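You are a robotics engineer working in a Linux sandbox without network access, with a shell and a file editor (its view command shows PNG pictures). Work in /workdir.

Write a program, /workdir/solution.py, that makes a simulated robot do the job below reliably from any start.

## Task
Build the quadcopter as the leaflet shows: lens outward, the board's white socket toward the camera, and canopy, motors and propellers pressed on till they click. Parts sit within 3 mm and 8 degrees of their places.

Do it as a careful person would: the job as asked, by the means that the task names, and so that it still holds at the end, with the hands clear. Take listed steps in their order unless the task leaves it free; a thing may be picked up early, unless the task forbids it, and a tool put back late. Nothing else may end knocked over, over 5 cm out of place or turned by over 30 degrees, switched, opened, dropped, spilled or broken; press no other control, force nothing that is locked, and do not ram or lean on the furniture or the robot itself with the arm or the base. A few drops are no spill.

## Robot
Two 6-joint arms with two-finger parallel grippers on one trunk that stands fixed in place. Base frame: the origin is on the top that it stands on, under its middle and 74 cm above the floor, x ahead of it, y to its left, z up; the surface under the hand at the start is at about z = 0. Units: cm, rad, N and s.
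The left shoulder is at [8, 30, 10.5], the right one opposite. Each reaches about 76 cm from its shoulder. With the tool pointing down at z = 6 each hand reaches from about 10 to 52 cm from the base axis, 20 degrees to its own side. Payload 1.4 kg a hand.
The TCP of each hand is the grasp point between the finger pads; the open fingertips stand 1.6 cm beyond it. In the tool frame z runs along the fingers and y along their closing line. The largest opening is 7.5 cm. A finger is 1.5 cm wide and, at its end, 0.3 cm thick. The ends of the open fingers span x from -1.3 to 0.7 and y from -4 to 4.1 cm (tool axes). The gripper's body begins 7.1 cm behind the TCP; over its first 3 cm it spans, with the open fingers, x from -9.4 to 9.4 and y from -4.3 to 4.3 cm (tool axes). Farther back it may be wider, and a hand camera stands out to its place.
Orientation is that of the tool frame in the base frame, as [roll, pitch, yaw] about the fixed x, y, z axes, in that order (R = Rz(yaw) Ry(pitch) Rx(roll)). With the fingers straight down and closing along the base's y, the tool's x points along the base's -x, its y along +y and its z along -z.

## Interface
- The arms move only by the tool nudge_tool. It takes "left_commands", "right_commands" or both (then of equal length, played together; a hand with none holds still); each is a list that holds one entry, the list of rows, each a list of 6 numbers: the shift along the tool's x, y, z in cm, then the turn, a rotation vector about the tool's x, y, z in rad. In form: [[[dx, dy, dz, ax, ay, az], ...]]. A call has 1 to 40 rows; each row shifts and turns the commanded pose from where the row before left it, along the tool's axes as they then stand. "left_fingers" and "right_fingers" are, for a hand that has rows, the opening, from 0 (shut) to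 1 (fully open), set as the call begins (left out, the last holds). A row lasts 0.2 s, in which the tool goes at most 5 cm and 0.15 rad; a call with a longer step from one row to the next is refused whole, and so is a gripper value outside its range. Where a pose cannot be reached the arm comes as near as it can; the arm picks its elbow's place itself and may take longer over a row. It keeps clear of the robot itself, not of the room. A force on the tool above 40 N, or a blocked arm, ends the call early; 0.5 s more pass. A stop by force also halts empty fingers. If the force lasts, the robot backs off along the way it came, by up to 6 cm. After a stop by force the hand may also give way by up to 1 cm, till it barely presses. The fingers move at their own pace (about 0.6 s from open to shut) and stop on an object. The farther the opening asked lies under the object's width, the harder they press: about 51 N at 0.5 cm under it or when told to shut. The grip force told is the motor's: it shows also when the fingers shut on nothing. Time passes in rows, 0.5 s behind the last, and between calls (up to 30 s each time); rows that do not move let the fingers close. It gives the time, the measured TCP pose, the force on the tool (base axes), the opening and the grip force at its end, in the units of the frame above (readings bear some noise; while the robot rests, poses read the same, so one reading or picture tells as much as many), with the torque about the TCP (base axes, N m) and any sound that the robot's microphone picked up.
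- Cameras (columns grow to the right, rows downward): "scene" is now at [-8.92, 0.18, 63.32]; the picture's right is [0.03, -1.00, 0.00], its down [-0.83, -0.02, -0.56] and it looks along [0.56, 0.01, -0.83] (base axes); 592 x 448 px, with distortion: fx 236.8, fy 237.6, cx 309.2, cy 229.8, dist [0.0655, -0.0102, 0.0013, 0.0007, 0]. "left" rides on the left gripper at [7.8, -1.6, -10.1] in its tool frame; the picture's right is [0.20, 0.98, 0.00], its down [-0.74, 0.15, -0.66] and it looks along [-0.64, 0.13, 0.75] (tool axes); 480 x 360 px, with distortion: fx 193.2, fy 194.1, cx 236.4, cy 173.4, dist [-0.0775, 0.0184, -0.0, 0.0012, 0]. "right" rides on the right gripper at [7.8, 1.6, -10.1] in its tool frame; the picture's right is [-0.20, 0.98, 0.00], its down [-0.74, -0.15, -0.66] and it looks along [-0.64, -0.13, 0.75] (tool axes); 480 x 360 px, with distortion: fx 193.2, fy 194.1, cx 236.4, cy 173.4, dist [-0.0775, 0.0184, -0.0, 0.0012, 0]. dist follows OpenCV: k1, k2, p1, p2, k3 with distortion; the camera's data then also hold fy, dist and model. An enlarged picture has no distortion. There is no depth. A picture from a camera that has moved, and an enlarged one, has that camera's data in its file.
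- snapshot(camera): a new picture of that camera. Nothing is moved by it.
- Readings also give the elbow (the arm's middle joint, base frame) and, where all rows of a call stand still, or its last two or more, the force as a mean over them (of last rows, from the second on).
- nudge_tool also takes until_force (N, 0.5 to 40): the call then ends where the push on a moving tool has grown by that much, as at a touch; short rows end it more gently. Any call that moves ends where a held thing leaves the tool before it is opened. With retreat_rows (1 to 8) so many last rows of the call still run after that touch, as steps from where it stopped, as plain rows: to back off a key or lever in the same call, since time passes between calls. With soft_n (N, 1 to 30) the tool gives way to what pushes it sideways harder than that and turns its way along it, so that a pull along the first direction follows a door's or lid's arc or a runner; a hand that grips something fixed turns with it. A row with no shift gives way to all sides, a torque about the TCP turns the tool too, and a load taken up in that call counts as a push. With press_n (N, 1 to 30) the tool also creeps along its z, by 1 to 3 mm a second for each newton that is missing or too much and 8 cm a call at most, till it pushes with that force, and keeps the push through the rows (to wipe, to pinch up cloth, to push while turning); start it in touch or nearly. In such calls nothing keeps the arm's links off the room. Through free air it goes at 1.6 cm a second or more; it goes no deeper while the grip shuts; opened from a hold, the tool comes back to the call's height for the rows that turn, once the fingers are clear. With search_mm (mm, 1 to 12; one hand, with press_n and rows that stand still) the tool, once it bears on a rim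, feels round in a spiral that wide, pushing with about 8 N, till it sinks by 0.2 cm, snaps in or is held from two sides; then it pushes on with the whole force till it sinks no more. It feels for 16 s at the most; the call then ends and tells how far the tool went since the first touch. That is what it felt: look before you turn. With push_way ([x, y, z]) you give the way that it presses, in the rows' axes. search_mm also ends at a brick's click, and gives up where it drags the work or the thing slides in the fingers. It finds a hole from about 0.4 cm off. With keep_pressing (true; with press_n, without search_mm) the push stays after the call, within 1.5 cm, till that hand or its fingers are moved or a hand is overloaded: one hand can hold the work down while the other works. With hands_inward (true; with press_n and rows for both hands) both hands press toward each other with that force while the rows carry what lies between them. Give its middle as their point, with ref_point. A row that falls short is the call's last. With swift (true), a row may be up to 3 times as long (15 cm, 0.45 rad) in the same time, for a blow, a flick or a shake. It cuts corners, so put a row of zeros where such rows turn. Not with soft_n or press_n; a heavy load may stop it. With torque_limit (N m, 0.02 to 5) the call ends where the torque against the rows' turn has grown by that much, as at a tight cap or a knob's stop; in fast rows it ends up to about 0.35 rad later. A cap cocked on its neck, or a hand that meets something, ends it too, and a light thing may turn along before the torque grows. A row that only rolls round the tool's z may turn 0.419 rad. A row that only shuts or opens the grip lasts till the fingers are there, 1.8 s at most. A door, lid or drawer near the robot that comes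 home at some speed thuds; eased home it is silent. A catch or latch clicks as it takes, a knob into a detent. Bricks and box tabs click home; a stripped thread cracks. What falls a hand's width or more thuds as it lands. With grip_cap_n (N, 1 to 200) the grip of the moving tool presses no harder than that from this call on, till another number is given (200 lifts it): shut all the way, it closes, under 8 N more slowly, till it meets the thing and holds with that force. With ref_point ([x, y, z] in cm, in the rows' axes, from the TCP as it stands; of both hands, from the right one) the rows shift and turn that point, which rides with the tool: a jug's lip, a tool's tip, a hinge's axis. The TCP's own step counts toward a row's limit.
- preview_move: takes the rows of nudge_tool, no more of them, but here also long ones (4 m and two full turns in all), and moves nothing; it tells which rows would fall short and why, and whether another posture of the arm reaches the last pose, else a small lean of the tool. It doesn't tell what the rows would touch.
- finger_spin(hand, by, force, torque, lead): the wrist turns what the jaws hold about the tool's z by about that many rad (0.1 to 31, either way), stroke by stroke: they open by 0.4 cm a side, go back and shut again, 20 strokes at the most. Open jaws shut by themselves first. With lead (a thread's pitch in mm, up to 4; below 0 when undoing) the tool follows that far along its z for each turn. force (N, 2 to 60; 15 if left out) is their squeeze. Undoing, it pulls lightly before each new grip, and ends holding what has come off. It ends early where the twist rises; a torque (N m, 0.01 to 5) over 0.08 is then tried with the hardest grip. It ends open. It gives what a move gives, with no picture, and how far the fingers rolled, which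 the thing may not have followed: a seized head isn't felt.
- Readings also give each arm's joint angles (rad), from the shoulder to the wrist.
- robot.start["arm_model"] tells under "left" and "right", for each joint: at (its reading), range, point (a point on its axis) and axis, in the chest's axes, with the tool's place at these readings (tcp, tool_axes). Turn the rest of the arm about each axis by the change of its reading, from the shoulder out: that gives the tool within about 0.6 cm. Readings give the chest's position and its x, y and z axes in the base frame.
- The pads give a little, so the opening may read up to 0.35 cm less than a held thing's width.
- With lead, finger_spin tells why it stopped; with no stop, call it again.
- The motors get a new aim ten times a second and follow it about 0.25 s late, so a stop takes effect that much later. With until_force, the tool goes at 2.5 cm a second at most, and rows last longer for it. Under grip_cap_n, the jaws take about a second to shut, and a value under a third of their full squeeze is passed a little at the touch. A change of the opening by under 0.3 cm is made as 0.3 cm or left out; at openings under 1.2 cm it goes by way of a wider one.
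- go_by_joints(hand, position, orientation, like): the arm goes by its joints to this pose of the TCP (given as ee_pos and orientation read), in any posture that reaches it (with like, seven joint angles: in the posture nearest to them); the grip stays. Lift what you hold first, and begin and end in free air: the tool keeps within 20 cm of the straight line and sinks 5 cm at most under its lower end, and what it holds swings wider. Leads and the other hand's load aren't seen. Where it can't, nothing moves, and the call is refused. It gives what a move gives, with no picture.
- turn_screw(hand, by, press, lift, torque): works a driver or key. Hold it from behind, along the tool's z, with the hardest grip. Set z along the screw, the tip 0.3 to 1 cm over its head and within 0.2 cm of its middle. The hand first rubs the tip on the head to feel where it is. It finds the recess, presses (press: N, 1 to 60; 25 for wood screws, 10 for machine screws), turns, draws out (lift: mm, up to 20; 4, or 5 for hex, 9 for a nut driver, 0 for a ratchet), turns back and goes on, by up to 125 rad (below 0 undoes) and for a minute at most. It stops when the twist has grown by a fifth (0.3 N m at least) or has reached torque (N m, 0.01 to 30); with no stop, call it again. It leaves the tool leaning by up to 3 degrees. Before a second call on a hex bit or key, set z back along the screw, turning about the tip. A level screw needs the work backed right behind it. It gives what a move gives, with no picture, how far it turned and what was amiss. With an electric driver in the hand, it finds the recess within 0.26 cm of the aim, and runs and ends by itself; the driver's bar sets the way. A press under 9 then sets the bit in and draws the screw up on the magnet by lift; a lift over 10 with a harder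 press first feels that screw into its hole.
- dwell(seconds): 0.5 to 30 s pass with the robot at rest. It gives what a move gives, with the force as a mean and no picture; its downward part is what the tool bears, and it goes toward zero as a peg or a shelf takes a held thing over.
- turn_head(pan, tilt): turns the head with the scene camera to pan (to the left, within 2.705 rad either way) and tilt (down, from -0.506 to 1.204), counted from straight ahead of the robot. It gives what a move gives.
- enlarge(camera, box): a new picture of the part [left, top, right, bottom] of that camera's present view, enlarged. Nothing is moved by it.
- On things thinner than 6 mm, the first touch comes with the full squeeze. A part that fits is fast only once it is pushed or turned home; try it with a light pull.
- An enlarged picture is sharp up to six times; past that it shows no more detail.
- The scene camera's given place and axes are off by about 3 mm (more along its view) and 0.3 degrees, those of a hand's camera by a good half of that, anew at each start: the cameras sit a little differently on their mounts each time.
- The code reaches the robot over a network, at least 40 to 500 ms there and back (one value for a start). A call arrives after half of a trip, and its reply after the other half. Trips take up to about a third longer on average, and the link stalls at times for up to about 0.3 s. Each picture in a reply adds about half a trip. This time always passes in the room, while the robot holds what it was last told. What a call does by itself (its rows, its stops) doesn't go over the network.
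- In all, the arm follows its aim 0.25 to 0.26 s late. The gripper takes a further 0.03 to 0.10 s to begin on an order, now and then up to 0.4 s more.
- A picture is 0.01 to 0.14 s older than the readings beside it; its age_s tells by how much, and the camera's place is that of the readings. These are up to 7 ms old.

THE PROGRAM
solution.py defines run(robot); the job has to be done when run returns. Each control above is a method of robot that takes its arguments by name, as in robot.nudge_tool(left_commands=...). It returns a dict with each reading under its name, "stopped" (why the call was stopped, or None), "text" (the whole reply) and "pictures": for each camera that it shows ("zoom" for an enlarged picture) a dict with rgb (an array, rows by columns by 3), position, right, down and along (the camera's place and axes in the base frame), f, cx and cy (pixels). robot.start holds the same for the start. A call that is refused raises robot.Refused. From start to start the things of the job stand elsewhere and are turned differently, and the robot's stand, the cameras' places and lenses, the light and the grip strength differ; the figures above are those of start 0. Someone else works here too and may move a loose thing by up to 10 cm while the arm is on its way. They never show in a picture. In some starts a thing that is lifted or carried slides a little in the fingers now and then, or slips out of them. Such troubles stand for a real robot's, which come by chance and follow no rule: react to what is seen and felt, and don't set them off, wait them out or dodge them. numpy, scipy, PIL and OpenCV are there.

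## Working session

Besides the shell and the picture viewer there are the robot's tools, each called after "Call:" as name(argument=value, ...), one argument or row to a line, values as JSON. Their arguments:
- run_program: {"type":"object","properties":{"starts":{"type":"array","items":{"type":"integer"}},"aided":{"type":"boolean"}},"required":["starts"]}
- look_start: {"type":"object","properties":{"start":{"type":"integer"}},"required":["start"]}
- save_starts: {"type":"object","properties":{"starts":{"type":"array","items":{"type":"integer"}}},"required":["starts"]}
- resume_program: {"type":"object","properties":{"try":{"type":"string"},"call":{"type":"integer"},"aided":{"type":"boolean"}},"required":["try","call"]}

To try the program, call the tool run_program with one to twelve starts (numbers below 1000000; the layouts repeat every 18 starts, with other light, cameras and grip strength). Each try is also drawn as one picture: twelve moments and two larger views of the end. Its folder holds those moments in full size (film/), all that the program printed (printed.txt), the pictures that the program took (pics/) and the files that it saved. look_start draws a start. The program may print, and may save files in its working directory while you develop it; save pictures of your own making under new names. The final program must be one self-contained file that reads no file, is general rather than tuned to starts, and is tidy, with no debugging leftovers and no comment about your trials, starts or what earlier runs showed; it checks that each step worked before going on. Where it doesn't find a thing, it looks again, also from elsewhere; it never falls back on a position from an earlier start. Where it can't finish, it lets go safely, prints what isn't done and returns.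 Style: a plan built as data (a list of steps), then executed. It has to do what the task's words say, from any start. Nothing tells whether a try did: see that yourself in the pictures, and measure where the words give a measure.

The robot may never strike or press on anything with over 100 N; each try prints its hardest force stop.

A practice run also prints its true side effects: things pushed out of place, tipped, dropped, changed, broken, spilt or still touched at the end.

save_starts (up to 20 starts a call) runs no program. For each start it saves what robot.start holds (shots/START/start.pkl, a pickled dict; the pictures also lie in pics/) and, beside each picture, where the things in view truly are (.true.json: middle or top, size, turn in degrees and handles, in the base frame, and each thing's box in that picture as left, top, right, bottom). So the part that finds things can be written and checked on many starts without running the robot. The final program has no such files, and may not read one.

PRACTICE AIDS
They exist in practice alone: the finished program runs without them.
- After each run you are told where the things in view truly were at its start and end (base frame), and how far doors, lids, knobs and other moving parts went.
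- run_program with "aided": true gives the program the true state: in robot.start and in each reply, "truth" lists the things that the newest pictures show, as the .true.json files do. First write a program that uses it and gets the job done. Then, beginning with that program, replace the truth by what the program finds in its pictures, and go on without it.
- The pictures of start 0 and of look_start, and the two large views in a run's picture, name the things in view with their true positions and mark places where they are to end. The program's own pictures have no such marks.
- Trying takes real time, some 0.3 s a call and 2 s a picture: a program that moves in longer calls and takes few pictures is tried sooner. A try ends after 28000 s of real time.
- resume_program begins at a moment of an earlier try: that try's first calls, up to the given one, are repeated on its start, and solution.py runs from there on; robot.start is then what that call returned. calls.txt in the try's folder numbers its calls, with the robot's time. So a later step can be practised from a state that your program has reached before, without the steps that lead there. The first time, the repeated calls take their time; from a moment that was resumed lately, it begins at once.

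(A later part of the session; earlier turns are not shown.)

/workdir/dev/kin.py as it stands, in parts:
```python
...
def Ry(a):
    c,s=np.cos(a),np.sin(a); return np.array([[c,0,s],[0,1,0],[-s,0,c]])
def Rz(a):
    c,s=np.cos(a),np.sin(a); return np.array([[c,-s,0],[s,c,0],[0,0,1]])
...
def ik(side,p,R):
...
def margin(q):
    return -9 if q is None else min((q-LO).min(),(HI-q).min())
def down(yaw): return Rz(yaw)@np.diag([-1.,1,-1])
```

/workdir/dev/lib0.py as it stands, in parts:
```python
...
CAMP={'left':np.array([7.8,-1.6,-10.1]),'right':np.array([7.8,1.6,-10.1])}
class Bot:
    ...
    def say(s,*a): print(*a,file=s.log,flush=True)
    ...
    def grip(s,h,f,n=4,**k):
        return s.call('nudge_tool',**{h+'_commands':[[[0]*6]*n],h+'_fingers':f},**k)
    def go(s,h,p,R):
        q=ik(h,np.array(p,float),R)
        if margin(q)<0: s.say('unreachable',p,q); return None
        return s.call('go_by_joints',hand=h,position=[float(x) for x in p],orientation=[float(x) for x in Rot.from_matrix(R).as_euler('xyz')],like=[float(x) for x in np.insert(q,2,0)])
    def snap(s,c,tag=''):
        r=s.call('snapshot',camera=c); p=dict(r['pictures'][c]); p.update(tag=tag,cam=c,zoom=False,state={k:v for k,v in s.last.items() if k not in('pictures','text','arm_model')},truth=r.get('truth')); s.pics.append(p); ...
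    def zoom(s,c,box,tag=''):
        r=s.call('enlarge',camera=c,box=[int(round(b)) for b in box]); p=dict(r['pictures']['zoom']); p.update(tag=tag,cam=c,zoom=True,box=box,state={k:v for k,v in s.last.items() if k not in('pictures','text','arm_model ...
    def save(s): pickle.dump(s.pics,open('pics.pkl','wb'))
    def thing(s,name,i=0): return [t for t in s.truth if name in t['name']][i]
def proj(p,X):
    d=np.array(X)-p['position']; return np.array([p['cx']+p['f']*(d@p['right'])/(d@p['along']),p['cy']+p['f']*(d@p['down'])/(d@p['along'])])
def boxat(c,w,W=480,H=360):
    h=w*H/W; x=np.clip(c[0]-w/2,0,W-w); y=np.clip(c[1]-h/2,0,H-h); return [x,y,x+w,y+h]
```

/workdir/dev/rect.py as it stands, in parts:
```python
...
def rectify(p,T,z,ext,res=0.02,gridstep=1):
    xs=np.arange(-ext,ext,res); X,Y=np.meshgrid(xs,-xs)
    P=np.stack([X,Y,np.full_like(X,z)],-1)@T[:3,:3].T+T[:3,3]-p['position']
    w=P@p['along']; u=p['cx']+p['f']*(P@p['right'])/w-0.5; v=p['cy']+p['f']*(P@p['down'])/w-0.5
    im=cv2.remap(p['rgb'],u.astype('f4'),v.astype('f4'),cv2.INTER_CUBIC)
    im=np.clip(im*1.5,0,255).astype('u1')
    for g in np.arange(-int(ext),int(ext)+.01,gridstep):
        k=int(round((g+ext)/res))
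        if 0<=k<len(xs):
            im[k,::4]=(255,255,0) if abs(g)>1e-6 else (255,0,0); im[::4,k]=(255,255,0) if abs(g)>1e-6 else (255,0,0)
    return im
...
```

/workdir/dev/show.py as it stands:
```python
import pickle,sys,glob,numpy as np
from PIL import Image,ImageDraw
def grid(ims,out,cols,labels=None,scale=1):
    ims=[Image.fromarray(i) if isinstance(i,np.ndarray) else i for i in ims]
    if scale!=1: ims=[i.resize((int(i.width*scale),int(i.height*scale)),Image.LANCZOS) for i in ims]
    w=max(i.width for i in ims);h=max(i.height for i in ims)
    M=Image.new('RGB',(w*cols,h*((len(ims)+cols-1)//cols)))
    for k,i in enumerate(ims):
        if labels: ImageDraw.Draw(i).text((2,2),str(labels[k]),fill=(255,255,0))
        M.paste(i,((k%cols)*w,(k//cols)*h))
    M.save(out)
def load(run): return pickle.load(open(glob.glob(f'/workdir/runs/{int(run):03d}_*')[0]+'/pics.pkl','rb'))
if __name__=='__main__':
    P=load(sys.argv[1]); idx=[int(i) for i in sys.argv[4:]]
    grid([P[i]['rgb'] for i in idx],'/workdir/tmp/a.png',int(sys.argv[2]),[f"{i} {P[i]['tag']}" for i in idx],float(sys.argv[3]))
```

View /workdir/tmp/a.png

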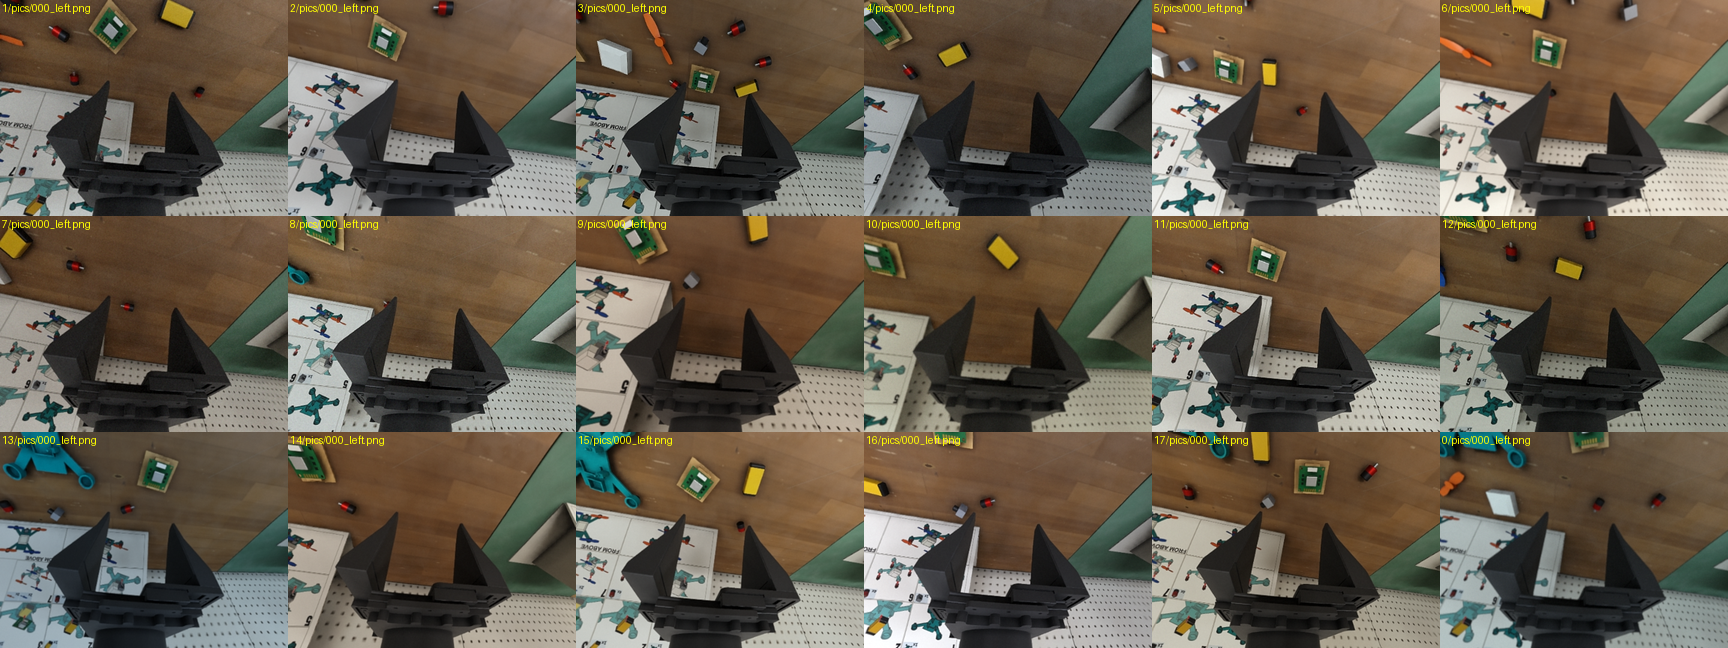

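```bash
cd /workdir; mkdir -p src; cat > src/a_geometry.py <<'EOF'
import itertools
from collections import namedtuple
from functools import lru_cache

import cv2
import numpy as np
from scipy.spatial import ConvexHull
from scipy.spatial.transform import Rotation

# ---------------------------------------------------------------- poses (cm, rad)

PI = np.pi
UP = np.array([0.0, 0.0, 1.0])


def rot_x(a):
    c, s = np.cos(a), np.sin(a)
    return np.array([[1, 0, 0], [0, c, -s], [0, s, c]])


def rot_y(a):
    c, s = np.cos(a), np.sin(a)
    return np.array([[c, 0, s], [0, 1, 0], [-s, 0, c]])


def rot_z(a):
    c, s = np.cos(a), np.sin(a)
    return np.array([[c, -s, 0], [s, c, 0], [0, 0, 1]])


def rot(vector):
    return cv2.Rodrigues(np.asarray(vector, float))[0]


def rotvec(matrix):
    return Rotation.from_matrix(matrix).as_rotvec()


def pose(place=(0, 0, 0), turn=None):
    result = np.eye(4)
    result[:3, 3] = place
    if turn is not None:
        result[:3, :3] = turn
    return result


def inv(t):
    return pose(-t[:3, :3].T @ t[:3, 3], t[:3, :3].T)


def apply(t, points):
    return np.asarray(points, float) @ t[:3, :3].T + t[:3, 3]


def norm(vector):
    return float(np.linalg.norm(vector))


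def unit(vectors):
    return vectors / np.maximum(np.linalg.norm(vectors, axis=-1, keepdims=True), 1e-9)


def wrap(angle, period=2 * PI):
    return (angle + period / 2) % period - period / 2


def raised(t, height):
    return pose((0, 0, height)) @ t


def stepped(t, step):
    """Shifts a pose by step[:3] and turns it about its own origin by step[3:], both in the outer axes."""
    return pose(t[:3, 3] + step[:3], rot(step[3:]) @ t[:3, :3])


def step_between(a, b):
    return np.r_[b[:3, 3] - a[:3, 3], rotvec(b[:3, :3] @ a[:3, :3].T)]


def turn_onto(a, b):
    """The least rotation that takes direction a to direction b."""
    axis = np.cross(a, b)
    if norm(axis) < 1e-9:
        return np.eye(3) if np.dot(a, b) > 0 else rot(PI * unit(np.cross(a, np.roll(a, 1) + 0.1)))
    return rot(unit(axis) * np.arctan2(norm(axis), np.dot(a, b)))


def yaw_of(t):
    return float(np.arctan2(t[1, 0], t[0, 0]))


def tilt_of(t):
    return float(np.arccos(np.clip(t[2, 2], -1, 1)))


# ---------------------------------------------------------------- shapes

class Solid:
    """A convex piece of one paint. Only the outline of a smooth piece makes edges in a picture."""

    def __init__(self, points, paint, smooth=False, faint=False):
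        points = np.asarray(points, float)
        hull = ConvexHull(points)
        self.paint, self.faint = paint, faint
        self.corners = points[hull.vertices]
        self.planes = hull.equations[np.unique(hull.equations.round(4) + 0.0, axis=0, return_index=True)[1]]
        ends, faces = [], []
        for i, (triangle, neighbours) in enumerate(zip(hull.simplices, hull.neighbors)):
            for k, j in enumerate(neighbours):
                if j > i and hull.equations[i, :3] @ hull.equations[j, :3] < 0.9999:
                    ends.append(points[np.delete(triangle, k)])
                    faces.append(hull.equations[[i, j], :3])
        self.ends, self.faces = np.array(ends), np.array(faces)
        self.sharp = ((self.faces[:, 0] * self.faces[:, 1]).sum(1) < 0.9) & (not smooth)


class Shape:
    """A rigid thing made of solids."""

    def __init__(self, solids):
        self.solids = solids
        self.paints = np.array([s.paint for s in solids])
        self.faint = np.array([s.faint for s in solids])
        self.corners = np.vstack([s.corners for s in solids])
        self.middle = (self.corners.min(0) + self.corners.max(0)) / 2
        self.radius = float(np.linalg.norm(self.corners - self.middle, axis=1).max())
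        self.balls = np.array([[*s.corners.mean(0), np.linalg.norm(s.corners - s.corners.mean(0), axis=1).max()]
                               for s in solids])
        self.ends = np.vstack([s.ends for s in solids])
        self.faces = np.vstack([s.faces for s in solids])
        self.sharp = np.concatenate([s.sharp for s in solids])
        self.owner = np.concatenate([np.full(len(s.ends), i) for i, s in enumerate(solids)])

    def cast(self, origin, rays):
        """For unit rays from one origin: the distance to the first solid hit, its index and its normal there."""
        depth, which, normal = np.full(len(rays), np.inf), np.full(len(rays), -1), np.zeros((len(rays), 3))
        offsets = self.balls[:, :3] - origin
        passes = (offsets ** 2).sum(1) - (rays @ offsets.T) ** 2 < self.balls[:, 3] ** 2
        for i in np.flatnonzero(passes.any(0)):
            rows, planes = np.flatnonzero(passes[:, i]), self.solids[i].planes
            slope = rays[rows] @ planes[:, :3].T
            slope[np.abs(slope) < 1e-9] = 1e-9
            cross = -(planes[:, :3] @ origin + planes[:, 3]) / slope
            entries = np.where(slope < 0, cross, -np.inf)
            near, far = entries.max(1), np.where(slope > 0, cross, np.inf).min(1)
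            hit = (near < far) & (near > 0) & (near < depth[rows])
            depth[rows[hit]], which[rows[hit]] = near[hit], i
            normal[rows[hit]] = planes[entries[hit].argmax(1), :3]
        return depth, which, normal

    def distance(self, points):
        """A lower bound of each point's distance to the shape, negative inside it."""
        return np.min([(points @ s.planes[:, :3].T + s.planes[:, 3]).max(1) for s in self.solids], axis=0)


def box(xs, ys, zs, rounding=0.0):
    corners = np.array(list(itertools.product(sorted(xs), sorted(ys), sorted(zs))), float)
    if not rounding:
        return corners
    octant = unit(np.array([p for p in itertools.product(range(4), repeat=3) if sum(p) == 3], float))
    signs = np.sign(corners - corners.mean(0))
    return np.vstack([c + s * rounding * (octant - 1) for c, s in zip(corners, signs)])


def lathe(profile, x=0.0, y=0.0, sides=28):
    """Points of a body turned about an upright axis; the profile lists (radius, height)."""
    angles = np.arange(sides) * 2 * PI / sides
    ring = np.c_[np.cos(angles), np.sin(angles)] * (1 + (PI / sides) ** 2 / 3)
    return np.vstack([np.c_[ring * radius + (x, y), np.full(sides, z)] for radius, z in profile])


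def both(half):
    return -half, half
EOF
cat > src/c_fitting.py <<'EOF'
# ---------------------------------------------------------------- pictures

def chroma(rgb):
    """Log ratios of red and of blue to green, and the log brightness."""
    log = np.log(np.asarray(rgb, np.float32) + 8)
    return log[..., 0] - log[..., 1], log[..., 2] - log[..., 1], log.max(-1)


def ramp(value, low, high):
    return np.clip((value - low) / (high - low), 0, 1)


def neutral(u, v):
    return ramp(u - v, 0.36, 0.2) * ramp(u, -0.35, -0.2) * ramp(v, 0.4, 0.25)


# How much a colour looks like each paint, from 0 to 1.
PAINTS = {
    "teal": lambda u, v, y: ramp(u, -0.25, -0.55) * ramp(v, -0.28, -0.14) * ramp(v, 0.5, 0.35),
    "green": lambda u, v, y: ramp(u, -0.2, -0.5) * ramp(v, -0.1, -0.22),
    "blue": lambda u, v, y: ramp(v, 0.3, 0.55),
    "yellow": lambda u, v, y: ramp(v, -0.75, -1.05) * ramp(u, 0.6, 0.45),
    "orange": lambda u, v, y: ramp(u, 0.45, 0.65) * ramp(v, -0.3, -0.5),
    "red": lambda u, v, y: ramp(u, 0.55, 0.9) * ramp(v, -0.5, -0.3),
    "white": lambda u, v, y: neutral(u, v) * ramp(y, 4.2, 4.6),
    "grey": lambda u, v, y: neutral(u, v) * ramp(y, 3.8, 4.1),
    "black": lambda u, v, y: neutral(u, v) * ramp(y, 4.5, 4.1),
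    "pine": lambda u, v, y: ramp(y, 4.8, 5.05) * ramp(v, -0.15, -0.25) * ramp(v, -0.9, -0.7) * ramp(u, 0.5, 0.35),
}


class Picture:
    """An undistorted picture with its camera's pose; `hidden` lists (shape, pose) of what rides with the camera."""

    def __init__(self, data, gain=1.0, hidden=()):
        self.rgb = np.asarray(data["rgb"], np.float32) * np.float32(gain)
        self.height, self.width = self.rgb.shape[:2]
        self.f, self.centre = float(data["f"]), np.array([data["cx"], data["cy"]], float) - 0.5
        left, _, right = np.linalg.svd(np.array([data["right"], data["down"], data["along"]], float).T)
        self.pose = pose(data["position"], left @ right)
        self.hidden = list(hidden)
        self.smooth = cv2.GaussianBlur(self.rgb, (0, 0), 0.9)
        self.chroma = chroma(self.smooth)
        self.maps = {}

    def paint(self, name, blur=0):
        if (name, blur) not in self.maps:
            self.maps[name, blur] = (cv2.GaussianBlur(self.paint(name), (0, 0), blur) if blur
                                     else PAINTS[name](*self.chroma).astype(np.float32))
        return self.maps[name, blur]

    def project(self, points):
        local = apply(inv(self.pose), points)
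        return local[..., :2] / np.maximum(local[..., 2:], 1e-3) * self.f + self.centre

    def rays(self, pixels):
        flat = (np.asarray(pixels, float) - self.centre) / self.f
        return unit(np.concatenate([flat, np.ones_like(flat[..., :1])], -1)) @ self.pose[:3, :3].T

    def on_level(self, pixels, height):
        rays = self.rays(pixels)
        return self.pose[:3, 3] + rays * ((height - self.pose[2, 3]) / np.minimum(rays[..., 2:], -1e-3))

    def inside(self, pixels, border=3):
        return ((pixels >= border) & (pixels <= np.array([self.width, self.height]) - 1 - border)).all(-1)

    def scale(self, point):
        """Pixels per cm at a point."""
        return self.f / max((point - self.pose[:3, 3]) @ self.pose[:3, 2], 1.0)

    def look_up(self, pixels, scene):
        """What the rays through pixels meet first: distance, index into scene, paint and normal."""
        rays, count = self.rays(pixels), len(pixels)
        depth, body = np.full(count, np.inf), np.full(count, -1)
        paint, normal = np.full(count, "", "U8"), np.zeros((count, 3))
        for i, (shape, place) in enumerate(scene):
            d, solid, n = shape.cast(apply(inv(place), self.pose[:3, 3]), rays @ place[:3, :3])
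            hit = d < depth
            depth[hit], body[hit], paint[hit] = d[hit], i, shape.paints[solid[hit]]
            normal[hit] = n[hit] @ place[:3, :3].T
        return depth, body, paint, normal


def sample(image, pixels):
    pixels = np.asarray(pixels, np.float32)
    return cv2.remap(image, pixels[..., 0], pixels[..., 1], cv2.INTER_LINEAR, borderMode=cv2.BORDER_REPLICATE)


# ---------------------------------------------------------------- fitting shapes to the edges in pictures

Outline = namedtuple("Outline", "points pixels normals inner outer weights")
Fit = namedtuple("Fit", "pose match seen spread")


def outline(picture, shape, place, others=(), count=500, border=3):
    """Points on the edges that a picture would show of a shape, with the paints on their two sides."""
    eye = apply(inv(place), picture.pose[:3, 3])
    facing = np.einsum("efk,ek->ef", shape.faces, eye - shape.ends.mean(1)) > 0
    edges = np.flatnonzero((facing[:, 0] != facing[:, 1]) | (facing.all(1) & shape.sharp))
    ends = picture.project(apply(place, shape.ends[edges]))
    near = ((ends.max(1) > -40) & (ends.min(1) < np.array([picture.width, picture.height]) + 40)).all(1)
    lengths = np.minimum(np.linalg.norm(ends[:, 1] - ends[:, 0], axis=1), 2000) * near
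    total = np.cumsum(lengths)
    marks = np.arange(1.0, total[-1], max(total[-1] / (2 * count), 2.0))
    index = np.searchsorted(total, marks)
    share = ((total[index] - marks) / lengths[index])[:, None]
    chosen = edges[index]
    points = apply(place, shape.ends[chosen, 0] * share + shape.ends[chosen, 1] * (1 - share))
    pixels = picture.project(points)
    normals = unit(ends[index, 1] - ends[index, 0])[:, ::-1] * (1, -1)
    outward = picture.project(points + 0.01 * shape.faces[chosen].sum(1) @ place[:3, :3].T) - pixels
    normals *= np.where((outward * normals).sum(1) < 0, -1, 1)[:, None]
    keep = picture.inside(pixels, border)
    points, pixels, normals, chosen = points[keep], pixels[keep], normals[keep], chosen[keep]

    scene = [(shape, place), *others, *picture.hidden]
    reach = np.linalg.norm(points - picture.pose[:3, 3], axis=1)
    offset = normals * (0.012 * picture.f / reach)[:, None]
    depth_in, body_in, inner, normal_in = picture.look_up(pixels - offset, scene)
    depth_out, body_out, outer, normal_out = picture.look_up(pixels + offset, scene)
    keep = (body_in == 0) & (np.abs(depth_in - reach) < 0.25) & ((body_out <= 0) | (depth_out > reach))
    same = inner == outer
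    flush = same & ((normal_in * normal_out).sum(1) > 0.9) & (np.abs(depth_out - reach) < 0.25)
    keep &= ~flush & (np.minimum(depth_out, depth_in) > reach - 0.25) & (outer != "finger")
    weights = np.where(same, 0.3, 1.0) * np.where(shape.faint[shape.owner[chosen]], 0.3, 1.0)
    return Outline(points[keep], pixels[keep], normals[keep], inner[keep], outer[keep], weights[keep])


def paint_step(picture, line, inside, outside, blur=0):
    """How well the paints at pixels inside and outside the outline's points differ as they should."""
    result = np.zeros(inside.shape[:2], np.float32)
    for inner, outer in set(zip(line.inner, line.outer)):
        rows = (line.inner == inner) & (line.outer == outer)
        signs = [(name, sign) for name, sign in ((inner, 1), (outer, -1)) if name in PAINTS and inner != outer]
        for name, sign in signs:
            image = picture.paint(name, blur)
            result[rows] += sign * (sample(image, inside[rows]) - sample(image, outside[rows])) / len(signs)
    return result


def edge_candidates(picture, line, reach, keep=4):
    """The likeliest edges along each normal of an outline: their offsets in pixels and their strengths."""
    steps = np.arange(-reach - 2, reach + 3)
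    along = line.pixels[:, None] + steps[:, None] * line.normals[:, None]
    side = 1.2 * line.normals[:, None, ::-1] * (1, -1)
    profile = sum(sample(picture.smooth, along + k * side) for k in (-1, 0, 1)) / 3
    slope = np.linalg.norm(profile[:, 2:] - profile[:, :-2], axis=2)
    before, middle, after = slope[:, :-2], slope[:, 1:-1], slope[:, 2:]
    spots, gap = along[:, 2:-2], 2.5 * line.normals[:, None]
    painted = np.isin(line.inner, list(PAINTS)) & (line.inner != line.outer)
    likely = np.where(painted[:, None], 0.08 + np.clip(paint_step(picture, line, spots - gap, spots + gap), 0, 1), 0.6)
    strength = ramp(middle, 2, 14) * likely * ((middle >= before) & (middle > after) & picture.inside(spots))
    peak = steps[2:-2] + np.clip(0.5 * (before - after) / np.minimum(before - 2 * middle + after, -1e-6), -0.5, 0.5)
    best = np.argsort(-strength, axis=1)[:, :keep]
    return np.take_along_axis(peak, best, 1), np.take_along_axis(strength, best, 1)


def slopes(picture, line, centre):
    """How far each point of an outline moves along its normal as the shape shifts and turns about centre."""
    local = apply(inv(picture.pose), line.points)
    push = np.c_[line.normals, -(line.normals * local[:, :2]).sum(1) / local[:, 2]] * (picture.f / local[:, 2:])
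    push = push @ picture.pose[:3, :3].T
    return np.c_[push, np.cross(line.points - centre, push)]


def fit_edges(pictures, shape, start, doubt, others=(), reaches=(12, 5, 3), expected=None, count=500):
    """Moves a shape till its edges lie on those in the pictures. doubt: the spread (6) round the expected pose."""
    place, expected = start, start if expected is None else expected
    prior = np.diag(1 / np.square(doubt)) if np.ndim(doubt) == 1 else np.linalg.inv(doubt)
    for reach in reaches:
        lines = [(p, line) for p in pictures if len((line := outline(p, shape, place, others, count)).points)]
        if not lines:
            return Fit(place, 0.0, 0, np.linalg.inv(prior))
        found = [edge_candidates(p, line, reach) for p, line in lines]
        offsets, strengths = np.vstack([f[0] for f in found]), np.vstack([f[1] for f in found])
        jacobian = np.vstack([slopes(p, line, place[:3, 3]) for p, line in lines])
        weights = np.concatenate([line.weights for _, line in lines])
        trust = weights * min(1.0, 60 / weights.sum())
        drift, step = step_between(expected, place), np.zeros(6)
        for width in np.geomspace(reach / 1.5, max(reach / 6, 0.9), 8).repeat(2):
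            votes = strengths * np.exp(-0.5 * ((offsets - (jacobian @ step)[:, None]) / width) ** 2)
            support = votes.sum(1)
            aim = (votes * offsets).sum(1) / (support + 1e-9)
            pull = trust * support / (support + 0.15) / max(width / 1.5, 0.7) ** 2
            information = jacobian.T @ (jacobian * pull[:, None]) + prior
            step = np.linalg.solve(information, jacobian.T @ (pull * aim) - prior @ drift)
        place = stepped(place, step)
    match = float(weights @ np.minimum(2 * support, 1) / weights.sum())
    return Fit(place, match, float(weights.sum()), np.linalg.inv(information))


def slide_onto(picture, shape, start, span, others=()):
    """Shifts a shape across the view, by up to span cm, to where its paints show best. Gives the pose and a score."""
    middle = apply(start, shape.middle)
    scale = picture.scale(middle)
    line = outline(picture, shape, start, others, count=200, border=-span * scale)
    rows = np.flatnonzero(np.isin(line.inner, list(PAINTS)) & (line.inner != line.outer))
    if len(rows) < 8:
        return start, 0.0
    line = Outline(*(field[rows] for field in line))
    pitch = max(0.12 * scale, span * scale / 16, 1.5)
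    ticks = np.arange(-round(span * scale / pitch), round(span * scale / pitch) + 1) * pitch
    shifts = np.stack(np.meshgrid(ticks, ticks), -1).reshape(-1, 2)
    spots, gap = line.pixels[:, None] + shifts, 1.2 * pitch * line.normals[:, None]
    steps = paint_step(picture, line, spots - gap, spots + gap, max(round(pitch / 2), 1)) * picture.inside(spots)
    scores = line.weights @ steps / line.weights.sum()
    best = np.argmax(scores * (1 - 0.15 * (shifts ** 2).sum(1) / (span * scale) ** 2))
    eye = picture.pose[:3, 3]
    moved = eye + picture.rays(picture.project(middle) + shifts[best]) * norm(middle - eye)
    return pose(moved - middle) @ start, float(scores[best])
EOF
cat > dev/devtools.py <<'EOF'
import glob, pickle, json, sys
def loadsrc(ns, upto='z'):
    for f in sorted(glob.glob('/workdir/src/*.py')):
        if f.split('/')[-1][0]<=upto: exec(compile(open(f).read(),f,'exec'),ns)
loadsrc(globals())
from show import grid, load
np.set_printoptions(precision=3,suppress=True,linewidth=170)
def draw(pic,items,k=1,gain=1.3,cols=((255,255,0),(255,0,255),(0,255,0),(255,255,255))):
    im=np.clip(pic.rgb*gain,0,255).astype('u1')
    if k!=1: im=cv2.resize(im,None,fx=k,fy=k,interpolation=cv2.INTER_CUBIC)
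    for i,(sh,T) in enumerate(items):
        l=outline(pic,sh,T,[x for j,x in enumerate(items) if j!=i],count=900)
        for (x,y),w in zip((l.pixels+0.5)*k-0.5,l.weights):
            im[int(round(y)),int(round(x))]=cols[i%4] if w>0.5 else (255,80,80)
    return im
def filepic(path):
    j=json.load(open(path.replace('.png','.json'))); j['rgb']=cv2.imread(path)[:,:,::-1].copy(); return j
def fitparams(build,params,free,groups,iters=4,reach=(6,4,3,3),verbose=True,sig=0.3,doubt=(1,1,1,.1,.1,.1)):
    """groups: list of [pictures, pose, others]; joint fit of poses and params"""
    P=dict(params)
    for it in range(iters):
        sh=build(P); n=len(free); H=np.eye(n)/sig**2; g=-np.array([P[k]-params[k] for k in free])/sig**2
        sh2=[]
        for k in free:
            Q=dict(P);Q[k]+=0.004;sh2.append(build(Q))
        for G in groups:
            pics,T=G[0],G[1]; oth=G[2] if len(G)>2 else ()
            f=fit_edges(pics,sh,T,np.array(G[3] if len(G)>3 else doubt),oth,reaches=(reach[it],),count=900);G[1]=T=f.pose
            Js=[];ws=[];rs=[]
            for p in pics:
                l=outline(p,sh,T,oth,900)
                if not len(l.points): continue
                off,st=edge_candidates(p,l,reach[it])
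                v=st*np.exp(-0.5*(off/(reach[it]/2.2))**2);su=v.sum(1)
                loc=apply(inv(T),l.points)
                # which edge each point lies on
                A=sh.ends[:,0];B=sh.ends[:,1]-A
                t=np.clip(np.einsum('nek,ek->ne',loc[:,None]-A,B)/(B*B).sum(1),0,1)
                e=np.linalg.norm(A+t[...,None]*B-loc[:,None],axis=2).argmin(1); t=t[np.arange(len(e)),e]
                Jp=np.zeros((len(e),n))
                for i,s2 in enumerate(sh2):
                    d=np.zeros((len(e),3))
                    for o in np.unique(sh.owner[e]):
                        m=sh.owner[e]==o; c=s2.solids[o].corners
                        for end,wt in((0,1-t[m]),(1,t[m])):
                            X=sh.ends[e[m],end]; d[m]+=wt[:,None]*(c[np.linalg.norm(X[:,None]-c,axis=2).argmin(1)]-X)
                    Jp[:,i]=((p.project(apply(T,loc+d))-l.pixels)*l.normals).sum(1)/0.004
                Js.append(np.c_[slopes(p,l,T[:3,3]),Jp]);ws.append(l.weights*su/(su+.15));rs.append((v*off).sum(1)/(su+1e-9))
            J=np.vstack(Js);w=np.concatenate(ws);r=np.concatenate(rs)
            A=J.T@(J*w[:,None]);b=J.T@(w*r);A[:6,:6]+=np.diag(1/np.square(G[3] if len(G)>3 else doubt))
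            K=A[6:,:6]@np.linalg.inv(A[:6,:6]);H+=A[6:,6:]-K@A[:6,6:];g+=b[6:]-K@b[:6]
            if verbose and it==iters-1: print('match %.2f rms %.2f'%(f.match,np.sqrt((w*r*r).sum()/w.sum())),end='; ')
        d=np.linalg.solve(H,g)
        for k,x in zip(free,d):P[k]+=x
    sd=np.sqrt(np.diag(np.linalg.inv(H)))
    if verbose: print('\n'+', '.join('%s=%.3f(%.3f)'%(k,P[k],s) for k,s in zip(free,sd)))
    return P
EOF
cat > dev/models0.py <<'EOF'
from devtools import *
FP=dict(cup=6.2,cupR=1.22,cupr=1.0,cupTop=2.4,cupBot=0.7,plateTop=1.1,plateBot=0.8,px=2.6,py0=-5.8,py1=5.6,arm=0.65,
 tx0=1.3,tx1=1.5,ty0=2.8,ty1=3.0,tside=1.2,trayTop=1.6,qx0=1.55,qx1=2.5,qy0=1.5,qy1=2.3,postTop=2.9,peg=1.85,collarR=0.28,collarTop=3.2,pegR=0.14,pegMid=3.8,pegTop=4.05,
 kx1=1.2,ky0=-5.55,ky1=-3.35,kw=0.2,pocketTop=1.8)
def frame(P):
    g=lambda k:P[k]; S=[]
    S.append(Solid(box(both(g('px')),(g('py0'),g('py1')),(g('plateBot'),g('plateTop'))),'teal'))
    for sx,sy in itertools.product((-1,1),repeat=2):
        x,y=sx*g('cup'),sy*g('cup')
        S.append(Solid(lathe([(g('cupR'),g('cupBot')),(g('cupR'),g('cupTop'))],x,y),'teal'))
        S.append(Solid(lathe([(g('cupr'),g('cupTop')-0.01),(g('cupr'),g('cupTop')+0.002)],x,y),'hollow',faint=True))
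        S.append(Solid(box((1.5,g('cup')*2**.5-1),both(g('arm')),(g('plateBot'),g('plateTop')))@rot_z(np.arctan2(sy,sx)).T,'teal'))
        S.append(Solid(box((sx*g('tx0'),sx*g('tx1')),(sy*g('tside'),sy*g('ty1')),(g('plateTop'),g('trayTop'))),'teal'))
        S.append(Solid(box((sx*g('qx0'),sx*g('qx1')),(sy*g('qy0'),sy*g('qy1')),(g('plateTop'),g('postTop'))),'teal'))
        S.append(Solid(lathe([(g('collarR'),g('postTop')),(g('collarR'),g('collarTop'))],sx*g('peg'),sy*g('peg'),12),'teal'))
        S.append(Solid(lathe([(g('pegR'),g('collarTop')),(g('pegR'),g('pegMid')),(0.03,g('pegTop'))],sx*g('peg'),sy*g('peg'),12),'teal',smooth=True))
    for s in(-1,1):
        S.append(Solid(box(both(g('tx1')),(s*g('ty0'),s*g('ty1')),(g('plateTop'),g('trayTop'))),'teal'))
        S.append(Solid(box((s*g('kx1'),s*(g('kx1')-g('kw'))),(g('ky0'),g('ky1')),(g('plateTop'),g('pocketTop'))),'teal'))
    S.append(Solid(box(both(g('kx1')),(g('ky0'),g('ky0')+g('kw')),(g('plateTop'),g('pocketTop'))),'teal'))
    S.append(Solid(box(both(g('kx1')),(g('ky1'),g('ky1')-g('kw')),(g('plateTop'),g('pocketTop'))),'teal'))
    return Shape(S)
EOF
cd dev; time python3 - <<'EOF'
from models0 import *
import time
P=load(4); sh=frame(FP); T0=pose([17.4,-2.9,0],rot_z(np.radians(89)))
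ims=[];Ts=[]
for i in (1,7,13,19):
    pic=Picture(P[i]); t=time.time()
    T,s=slide_onto(pic,sh,T0,2.5); t1=time.time()
    f=fit_edges([pic],sh,T,np.array([2,2,2,.1,.1,.1]),reaches=(14,8,4))
    print(s,f.match,f.seen,step_between(T0,f.pose),t1-t,time.time()-t1); Ts.append(f.pose)
    ims.append(draw(pic,[(sh,f.pose)],1))
    ims.append(draw(Picture(P[i+1]),[(sh,f.pose)],1))
pickle.dump(Ts,open('../tmp/Ts.pkl','wb'))
grid(ims[:6],'../tmp/a.png',3)
EOF
```

```text
0.3919152138491977 0.7367933406177132 387.4999999999999 [ 0.354  0.001  0.801 -0.024 -0.047 -0.033] 0.017940044403076172 0.026885509490966797
0.5287775091323123 0.701559108127572 397.2 [ 0.308 -0.164  0.75   0.024 -0.035 -0.03 ] 0.011832714080810547 0.026798248291015625
0.3511311864168353 0.6604858885403635 384.0 [ 0.368 -0.103  0.98  -0.011 -0.03  -0.033] 0.010575056076049805 0.02753615379333496
0.38031277431837557 0.6118666509284834 381.19999999999993 [ 0.255 -0.126  0.845 -0.018 -0.043 -0.031] 0.011106014251708984 0.027353286743164062
real	0m1.482s
user	0m1.422s
sys	0m0.151s
```

View /workdir/tmp/a.png

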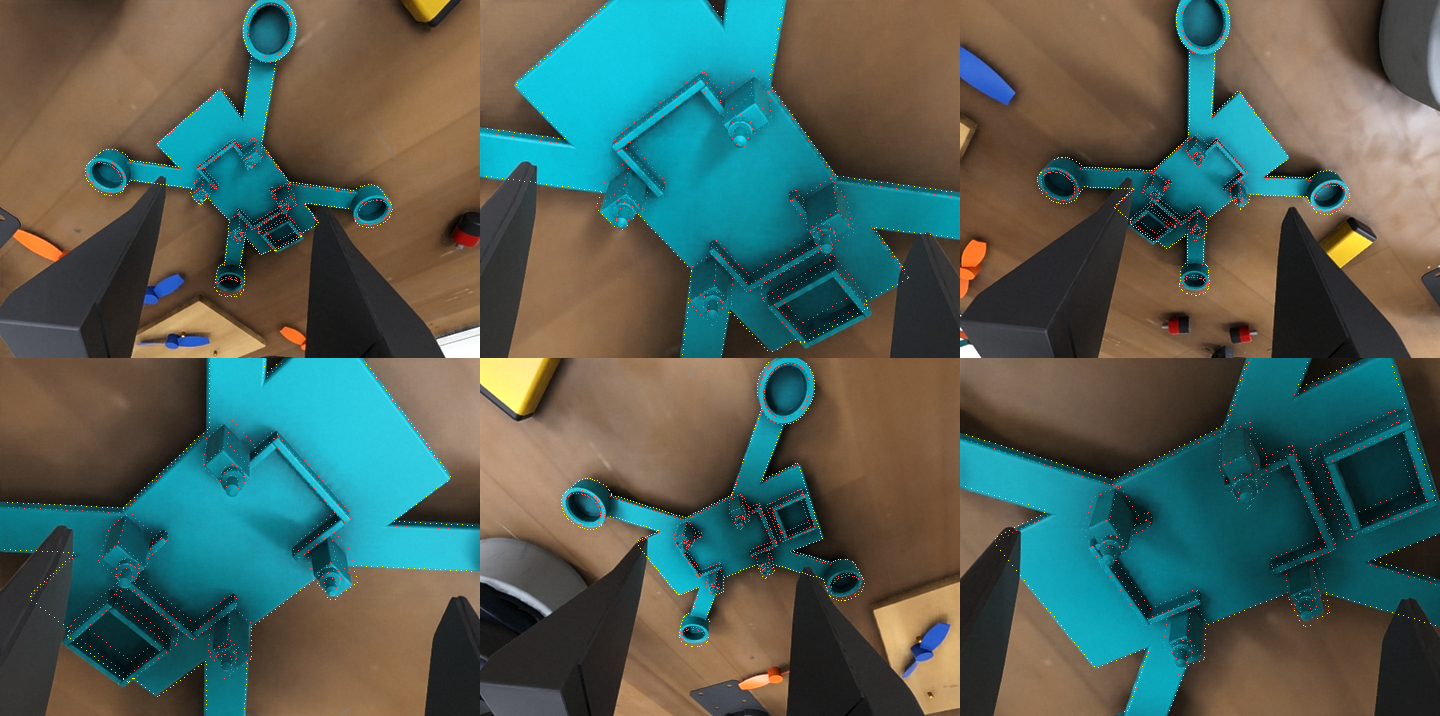

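```bash
cd /workdir; cat > solution.py <<'EOF'
import sys; sys.path.insert(0,'/workdir/dev')
from lib0 import *
def lookpose(h,c,az,el,dist):
    # camera looks at c from azimuth az (direction from c to the camera), elevation el
    d=np.array([np.cos(az)*np.cos(el),np.sin(az)*np.cos(el),np.sin(el)])
    best=None
    for t in np.radians([0,10,20,-10,30,40,-20,50]):
      R=down(az+np.pi)@Ry(t)
      p=c+d*dist-R@CAMP[h]
      loc=R.T@(c-(p+R@CAMP[h])); ang=np.degrees(np.arctan2(-loc[0],loc[2]))
      low=min((p+R@np.array(k))[2] for k in([0,0,1.6],[-9.4,0,-7.1],[9.4,0,-7.1]))
      if 10<ang<36 and low>5 and margin(ik(h,p,R))>0.03: return p,R
    return None
def run(robot):
    b=Bot(robot)
    def views(h,name,i,lst,w):
        t=b.thing(name,i); c=np.array(t['centre'])
        for az,el,dist in lst:
            o=lookpose(h,c,np.radians(az),np.radians(el),dist)
            if o is None: b.say('no view',name,az,el); continue
            try: b.go(h,*o)
            except robot.Refused as e: b.say(e); continue
            s=b.snap(h,name+'_full')
            if name=='frame':
                b.zoom(h,boxat(proj(s,c),260),name)
                for loc in ([0,1.5,.5],[0,-3,.5]): b.zoom(h,boxat(proj(s,c+Rz(np.radians(t['yaw']))@loc),110),name)
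            else: b.zoom(h,boxat(proj(s,c),w),name)
    views('left','frame',0,[(90,35,19),(170,35,19),(130,45,17),(30,50,17),(100,80,18)],0)
    for n,i in (('flight board',0),('camera',0),('battery',0),('motor',0)):
        views('left',n,i,[(90,40,17),(180,40,17),(140,75,17)],100)
    b.go('left',[25,30,14],down(0))
    views('right','canopy',0,[(-90,40,17),(180,40,17),(-140,75,17),(90,60,17)],120)
    views('right','orange',0,[(-90,35,17),(180,35,17),(-140,75,17),(-30,50,17),(90,60,17)],140)
    # fingers: own camera at several openings, and seen by the other hand and the head
    b.go('right',[28,-8,9],down(0))
    for f in (1,0.5,0.25,0):
        b.grip('right',f); b.zoom('right',[130,90,350,255],'fingers%g'%f); b.zoom('right',[0,0,480,360],'fingersfull%g'%f)
    b.grip('right',0.4)
    c=np.array([28,-8,12.])
    for az,el in ((90,20),(135,15),(170,15),(45,30)):
        d=np.array([np.cos(np.radians(az))*np.cos(np.radians(el)),np.sin(np.radians(az))*np.cos(np.radians(el)),np.sin(np.radians(el))])
        R=down(np.radians(az)+np.pi)@Ry(np.radians(65-el)); p=c+d*24-R@CAMP['left']
        try:
            if b.go('left',p,R) is None: continue
        except robot.Refused as e: b.say(e); continue
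        s=b.snap('left','side_full'); b.zoom('left',boxat(proj(s,c+[0,0,2]),220),'side')
    b.save()
EOF
cd dev; python3 - <<'EOF'
from kin import *
print((down(0)@Ry(0.3))[:,2])
EOF
```

```text
[-0.29552021  0.         -0.95533649]
```

```bash
cd /workdir; sed -i 's/\[0,10,20,-10,30,40,-20,50\]/[0,10,-10,20,-20,-30,-40,-45]/; s/Ry(np.radians(65-el))/Ry(-np.radians(70-el))/' solution.py
```

```text
(no output)
```

Call:
run_program(
  starts=[12],
  aided=true,
)

```text
start 12: the program ran to its end; ended at 54 s after 95 calls; force stops 0; side effects: none; picture: runs/005_start12/film.png
truly, at the start (base frame, cm): quadcopter frame middle [24.6, -3.2, 2.0], turned 97.0 degrees; flight battery middle [39.7, 27.2, 0.8], turned -6.0 degrees; flight board middle [33.9, 10.0, 1.9], turned -89.0 degrees; flight camera middle [23.8, 21.9, 1.2], turned 98.0 degrees; quadcopter motor middle [38.8, 16.8, 0.9], turned 175.0 degrees; quadcopter motor middle [32.5, 29.2, 0.9], turned -155.0 degrees; quadcopter motor middle [31.2, 22.3, 0.9], turned -36.0 degrees; quadcopter motor middle [31.4, 17.1, 0.9], turned -80.0 degrees; orange propeller middle [33.8, -36.0, 1.5], turned 13.0 degrees; blue propeller middle [18.7, -19.2, 0.6], turned 114.0 degrees; orange propeller middle [43.7, -7.5, 0.6], turned -28.0 degrees; blue propeller middle [45.2, 1.4, 0.6], turned 160.0 degrees; white canopy middle [53.4, -28.8, 1.3], turned 86.0 degrees; propeller board middle [33.0, -24.9, 0.8], turned -96.0 degrees; board rest middle [33.9, 10.0, 0.7], turned -89.0 degrees; quadcopter leaflet middle [62.2, 0.8, 13.3], turned -90.0 degrees
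truly, at the end (base frame, cm): quadcopter frame middle [24.6, -3.2, 2.0], turned 97.0 degrees; flight battery middle [39.7, 27.2, 0.8], turned -6.0 degrees; flight board middle [33.9, 10.0, 1.9], turned -89.0 degrees; quadcopter motor middle [38.8, 16.8, 0.9], turned 175.0 degrees; quadcopter motor middle [31.2, 22.3, 0.9], turned -36.0 degrees; quadcopter motor middle [31.4, 17.1, 0.9], turned -80.0 degrees; orange propeller middle [33.8, -36.0, 1.5], turned 13.0 degrees; blue propeller middle [18.7, -19.2, 0.6], turned 114.0 degrees; orange propeller middle [43.7, -7.5, 0.6], turned -28.0 degrees; blue propeller middle [45.2, 1.4, 0.6], turned 160.0 degrees; white canopy middle [53.4, -28.8, 1.3], turned 86.0 degrees; propeller board middle [33.0, -24.9, 0.8], turned -96.0 degrees; board rest middle [33.9, 10.0, 0.7], turned -89.0 degrees; quadcopter leaflet middle [62.2, 0.8, 13.3], turned -90.0 degrees
```

```bash
cd /workdir; d=$(ls -d runs/* | tail -1); cat $d/log.txt; python3 -c "
import pickle
for i,p in enumerate(pickle.load(open('$d/pics.pkl','rb'))): 
    if p['zoom']: print(i,p['tag'],end=' | ')"
```

```text
no view frame 100 80
no view canopy -90 40
no view canopy -140 75
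no view orange -90 35
no view orange -30 50
unreachable [35.013 -3.25  21.277] None
1 frame | 2 frame | 3 frame | 5 frame | 6 frame | 7 frame | 9 frame | 10 frame | 11 frame | 13 frame | 14 frame | 15 frame | 17 flight board | 19 flight board | 21 flight board | 23 camera | 25 camera | 27 camera | 29 battery | 31 battery | 33 battery | 35 motor | 37 motor | 39 motor | 41 canopy | 43 canopy | 45 orange | 47 orange | 49 orange | 50 fingers1 | 51 fingersfull1 | 52 fingers0.5 | 53 fingersfull0.5 | 54 fingers0.25 | 55 fingersfull0.25 | 56 fingers0 | 57 fingersfull0 | 59 side | 61 side | 63 side | 
```

```bash
cd /workdir; python3 dev/show.py 5 4 1 2 6 7 11 17 19 23 25 41 43 45 47; cp tmp/a.png tmp/b.png;  python3 dev/show.py 5 4 1 49 50 54 56 57 59 61 63
```

```text
(no output)
```

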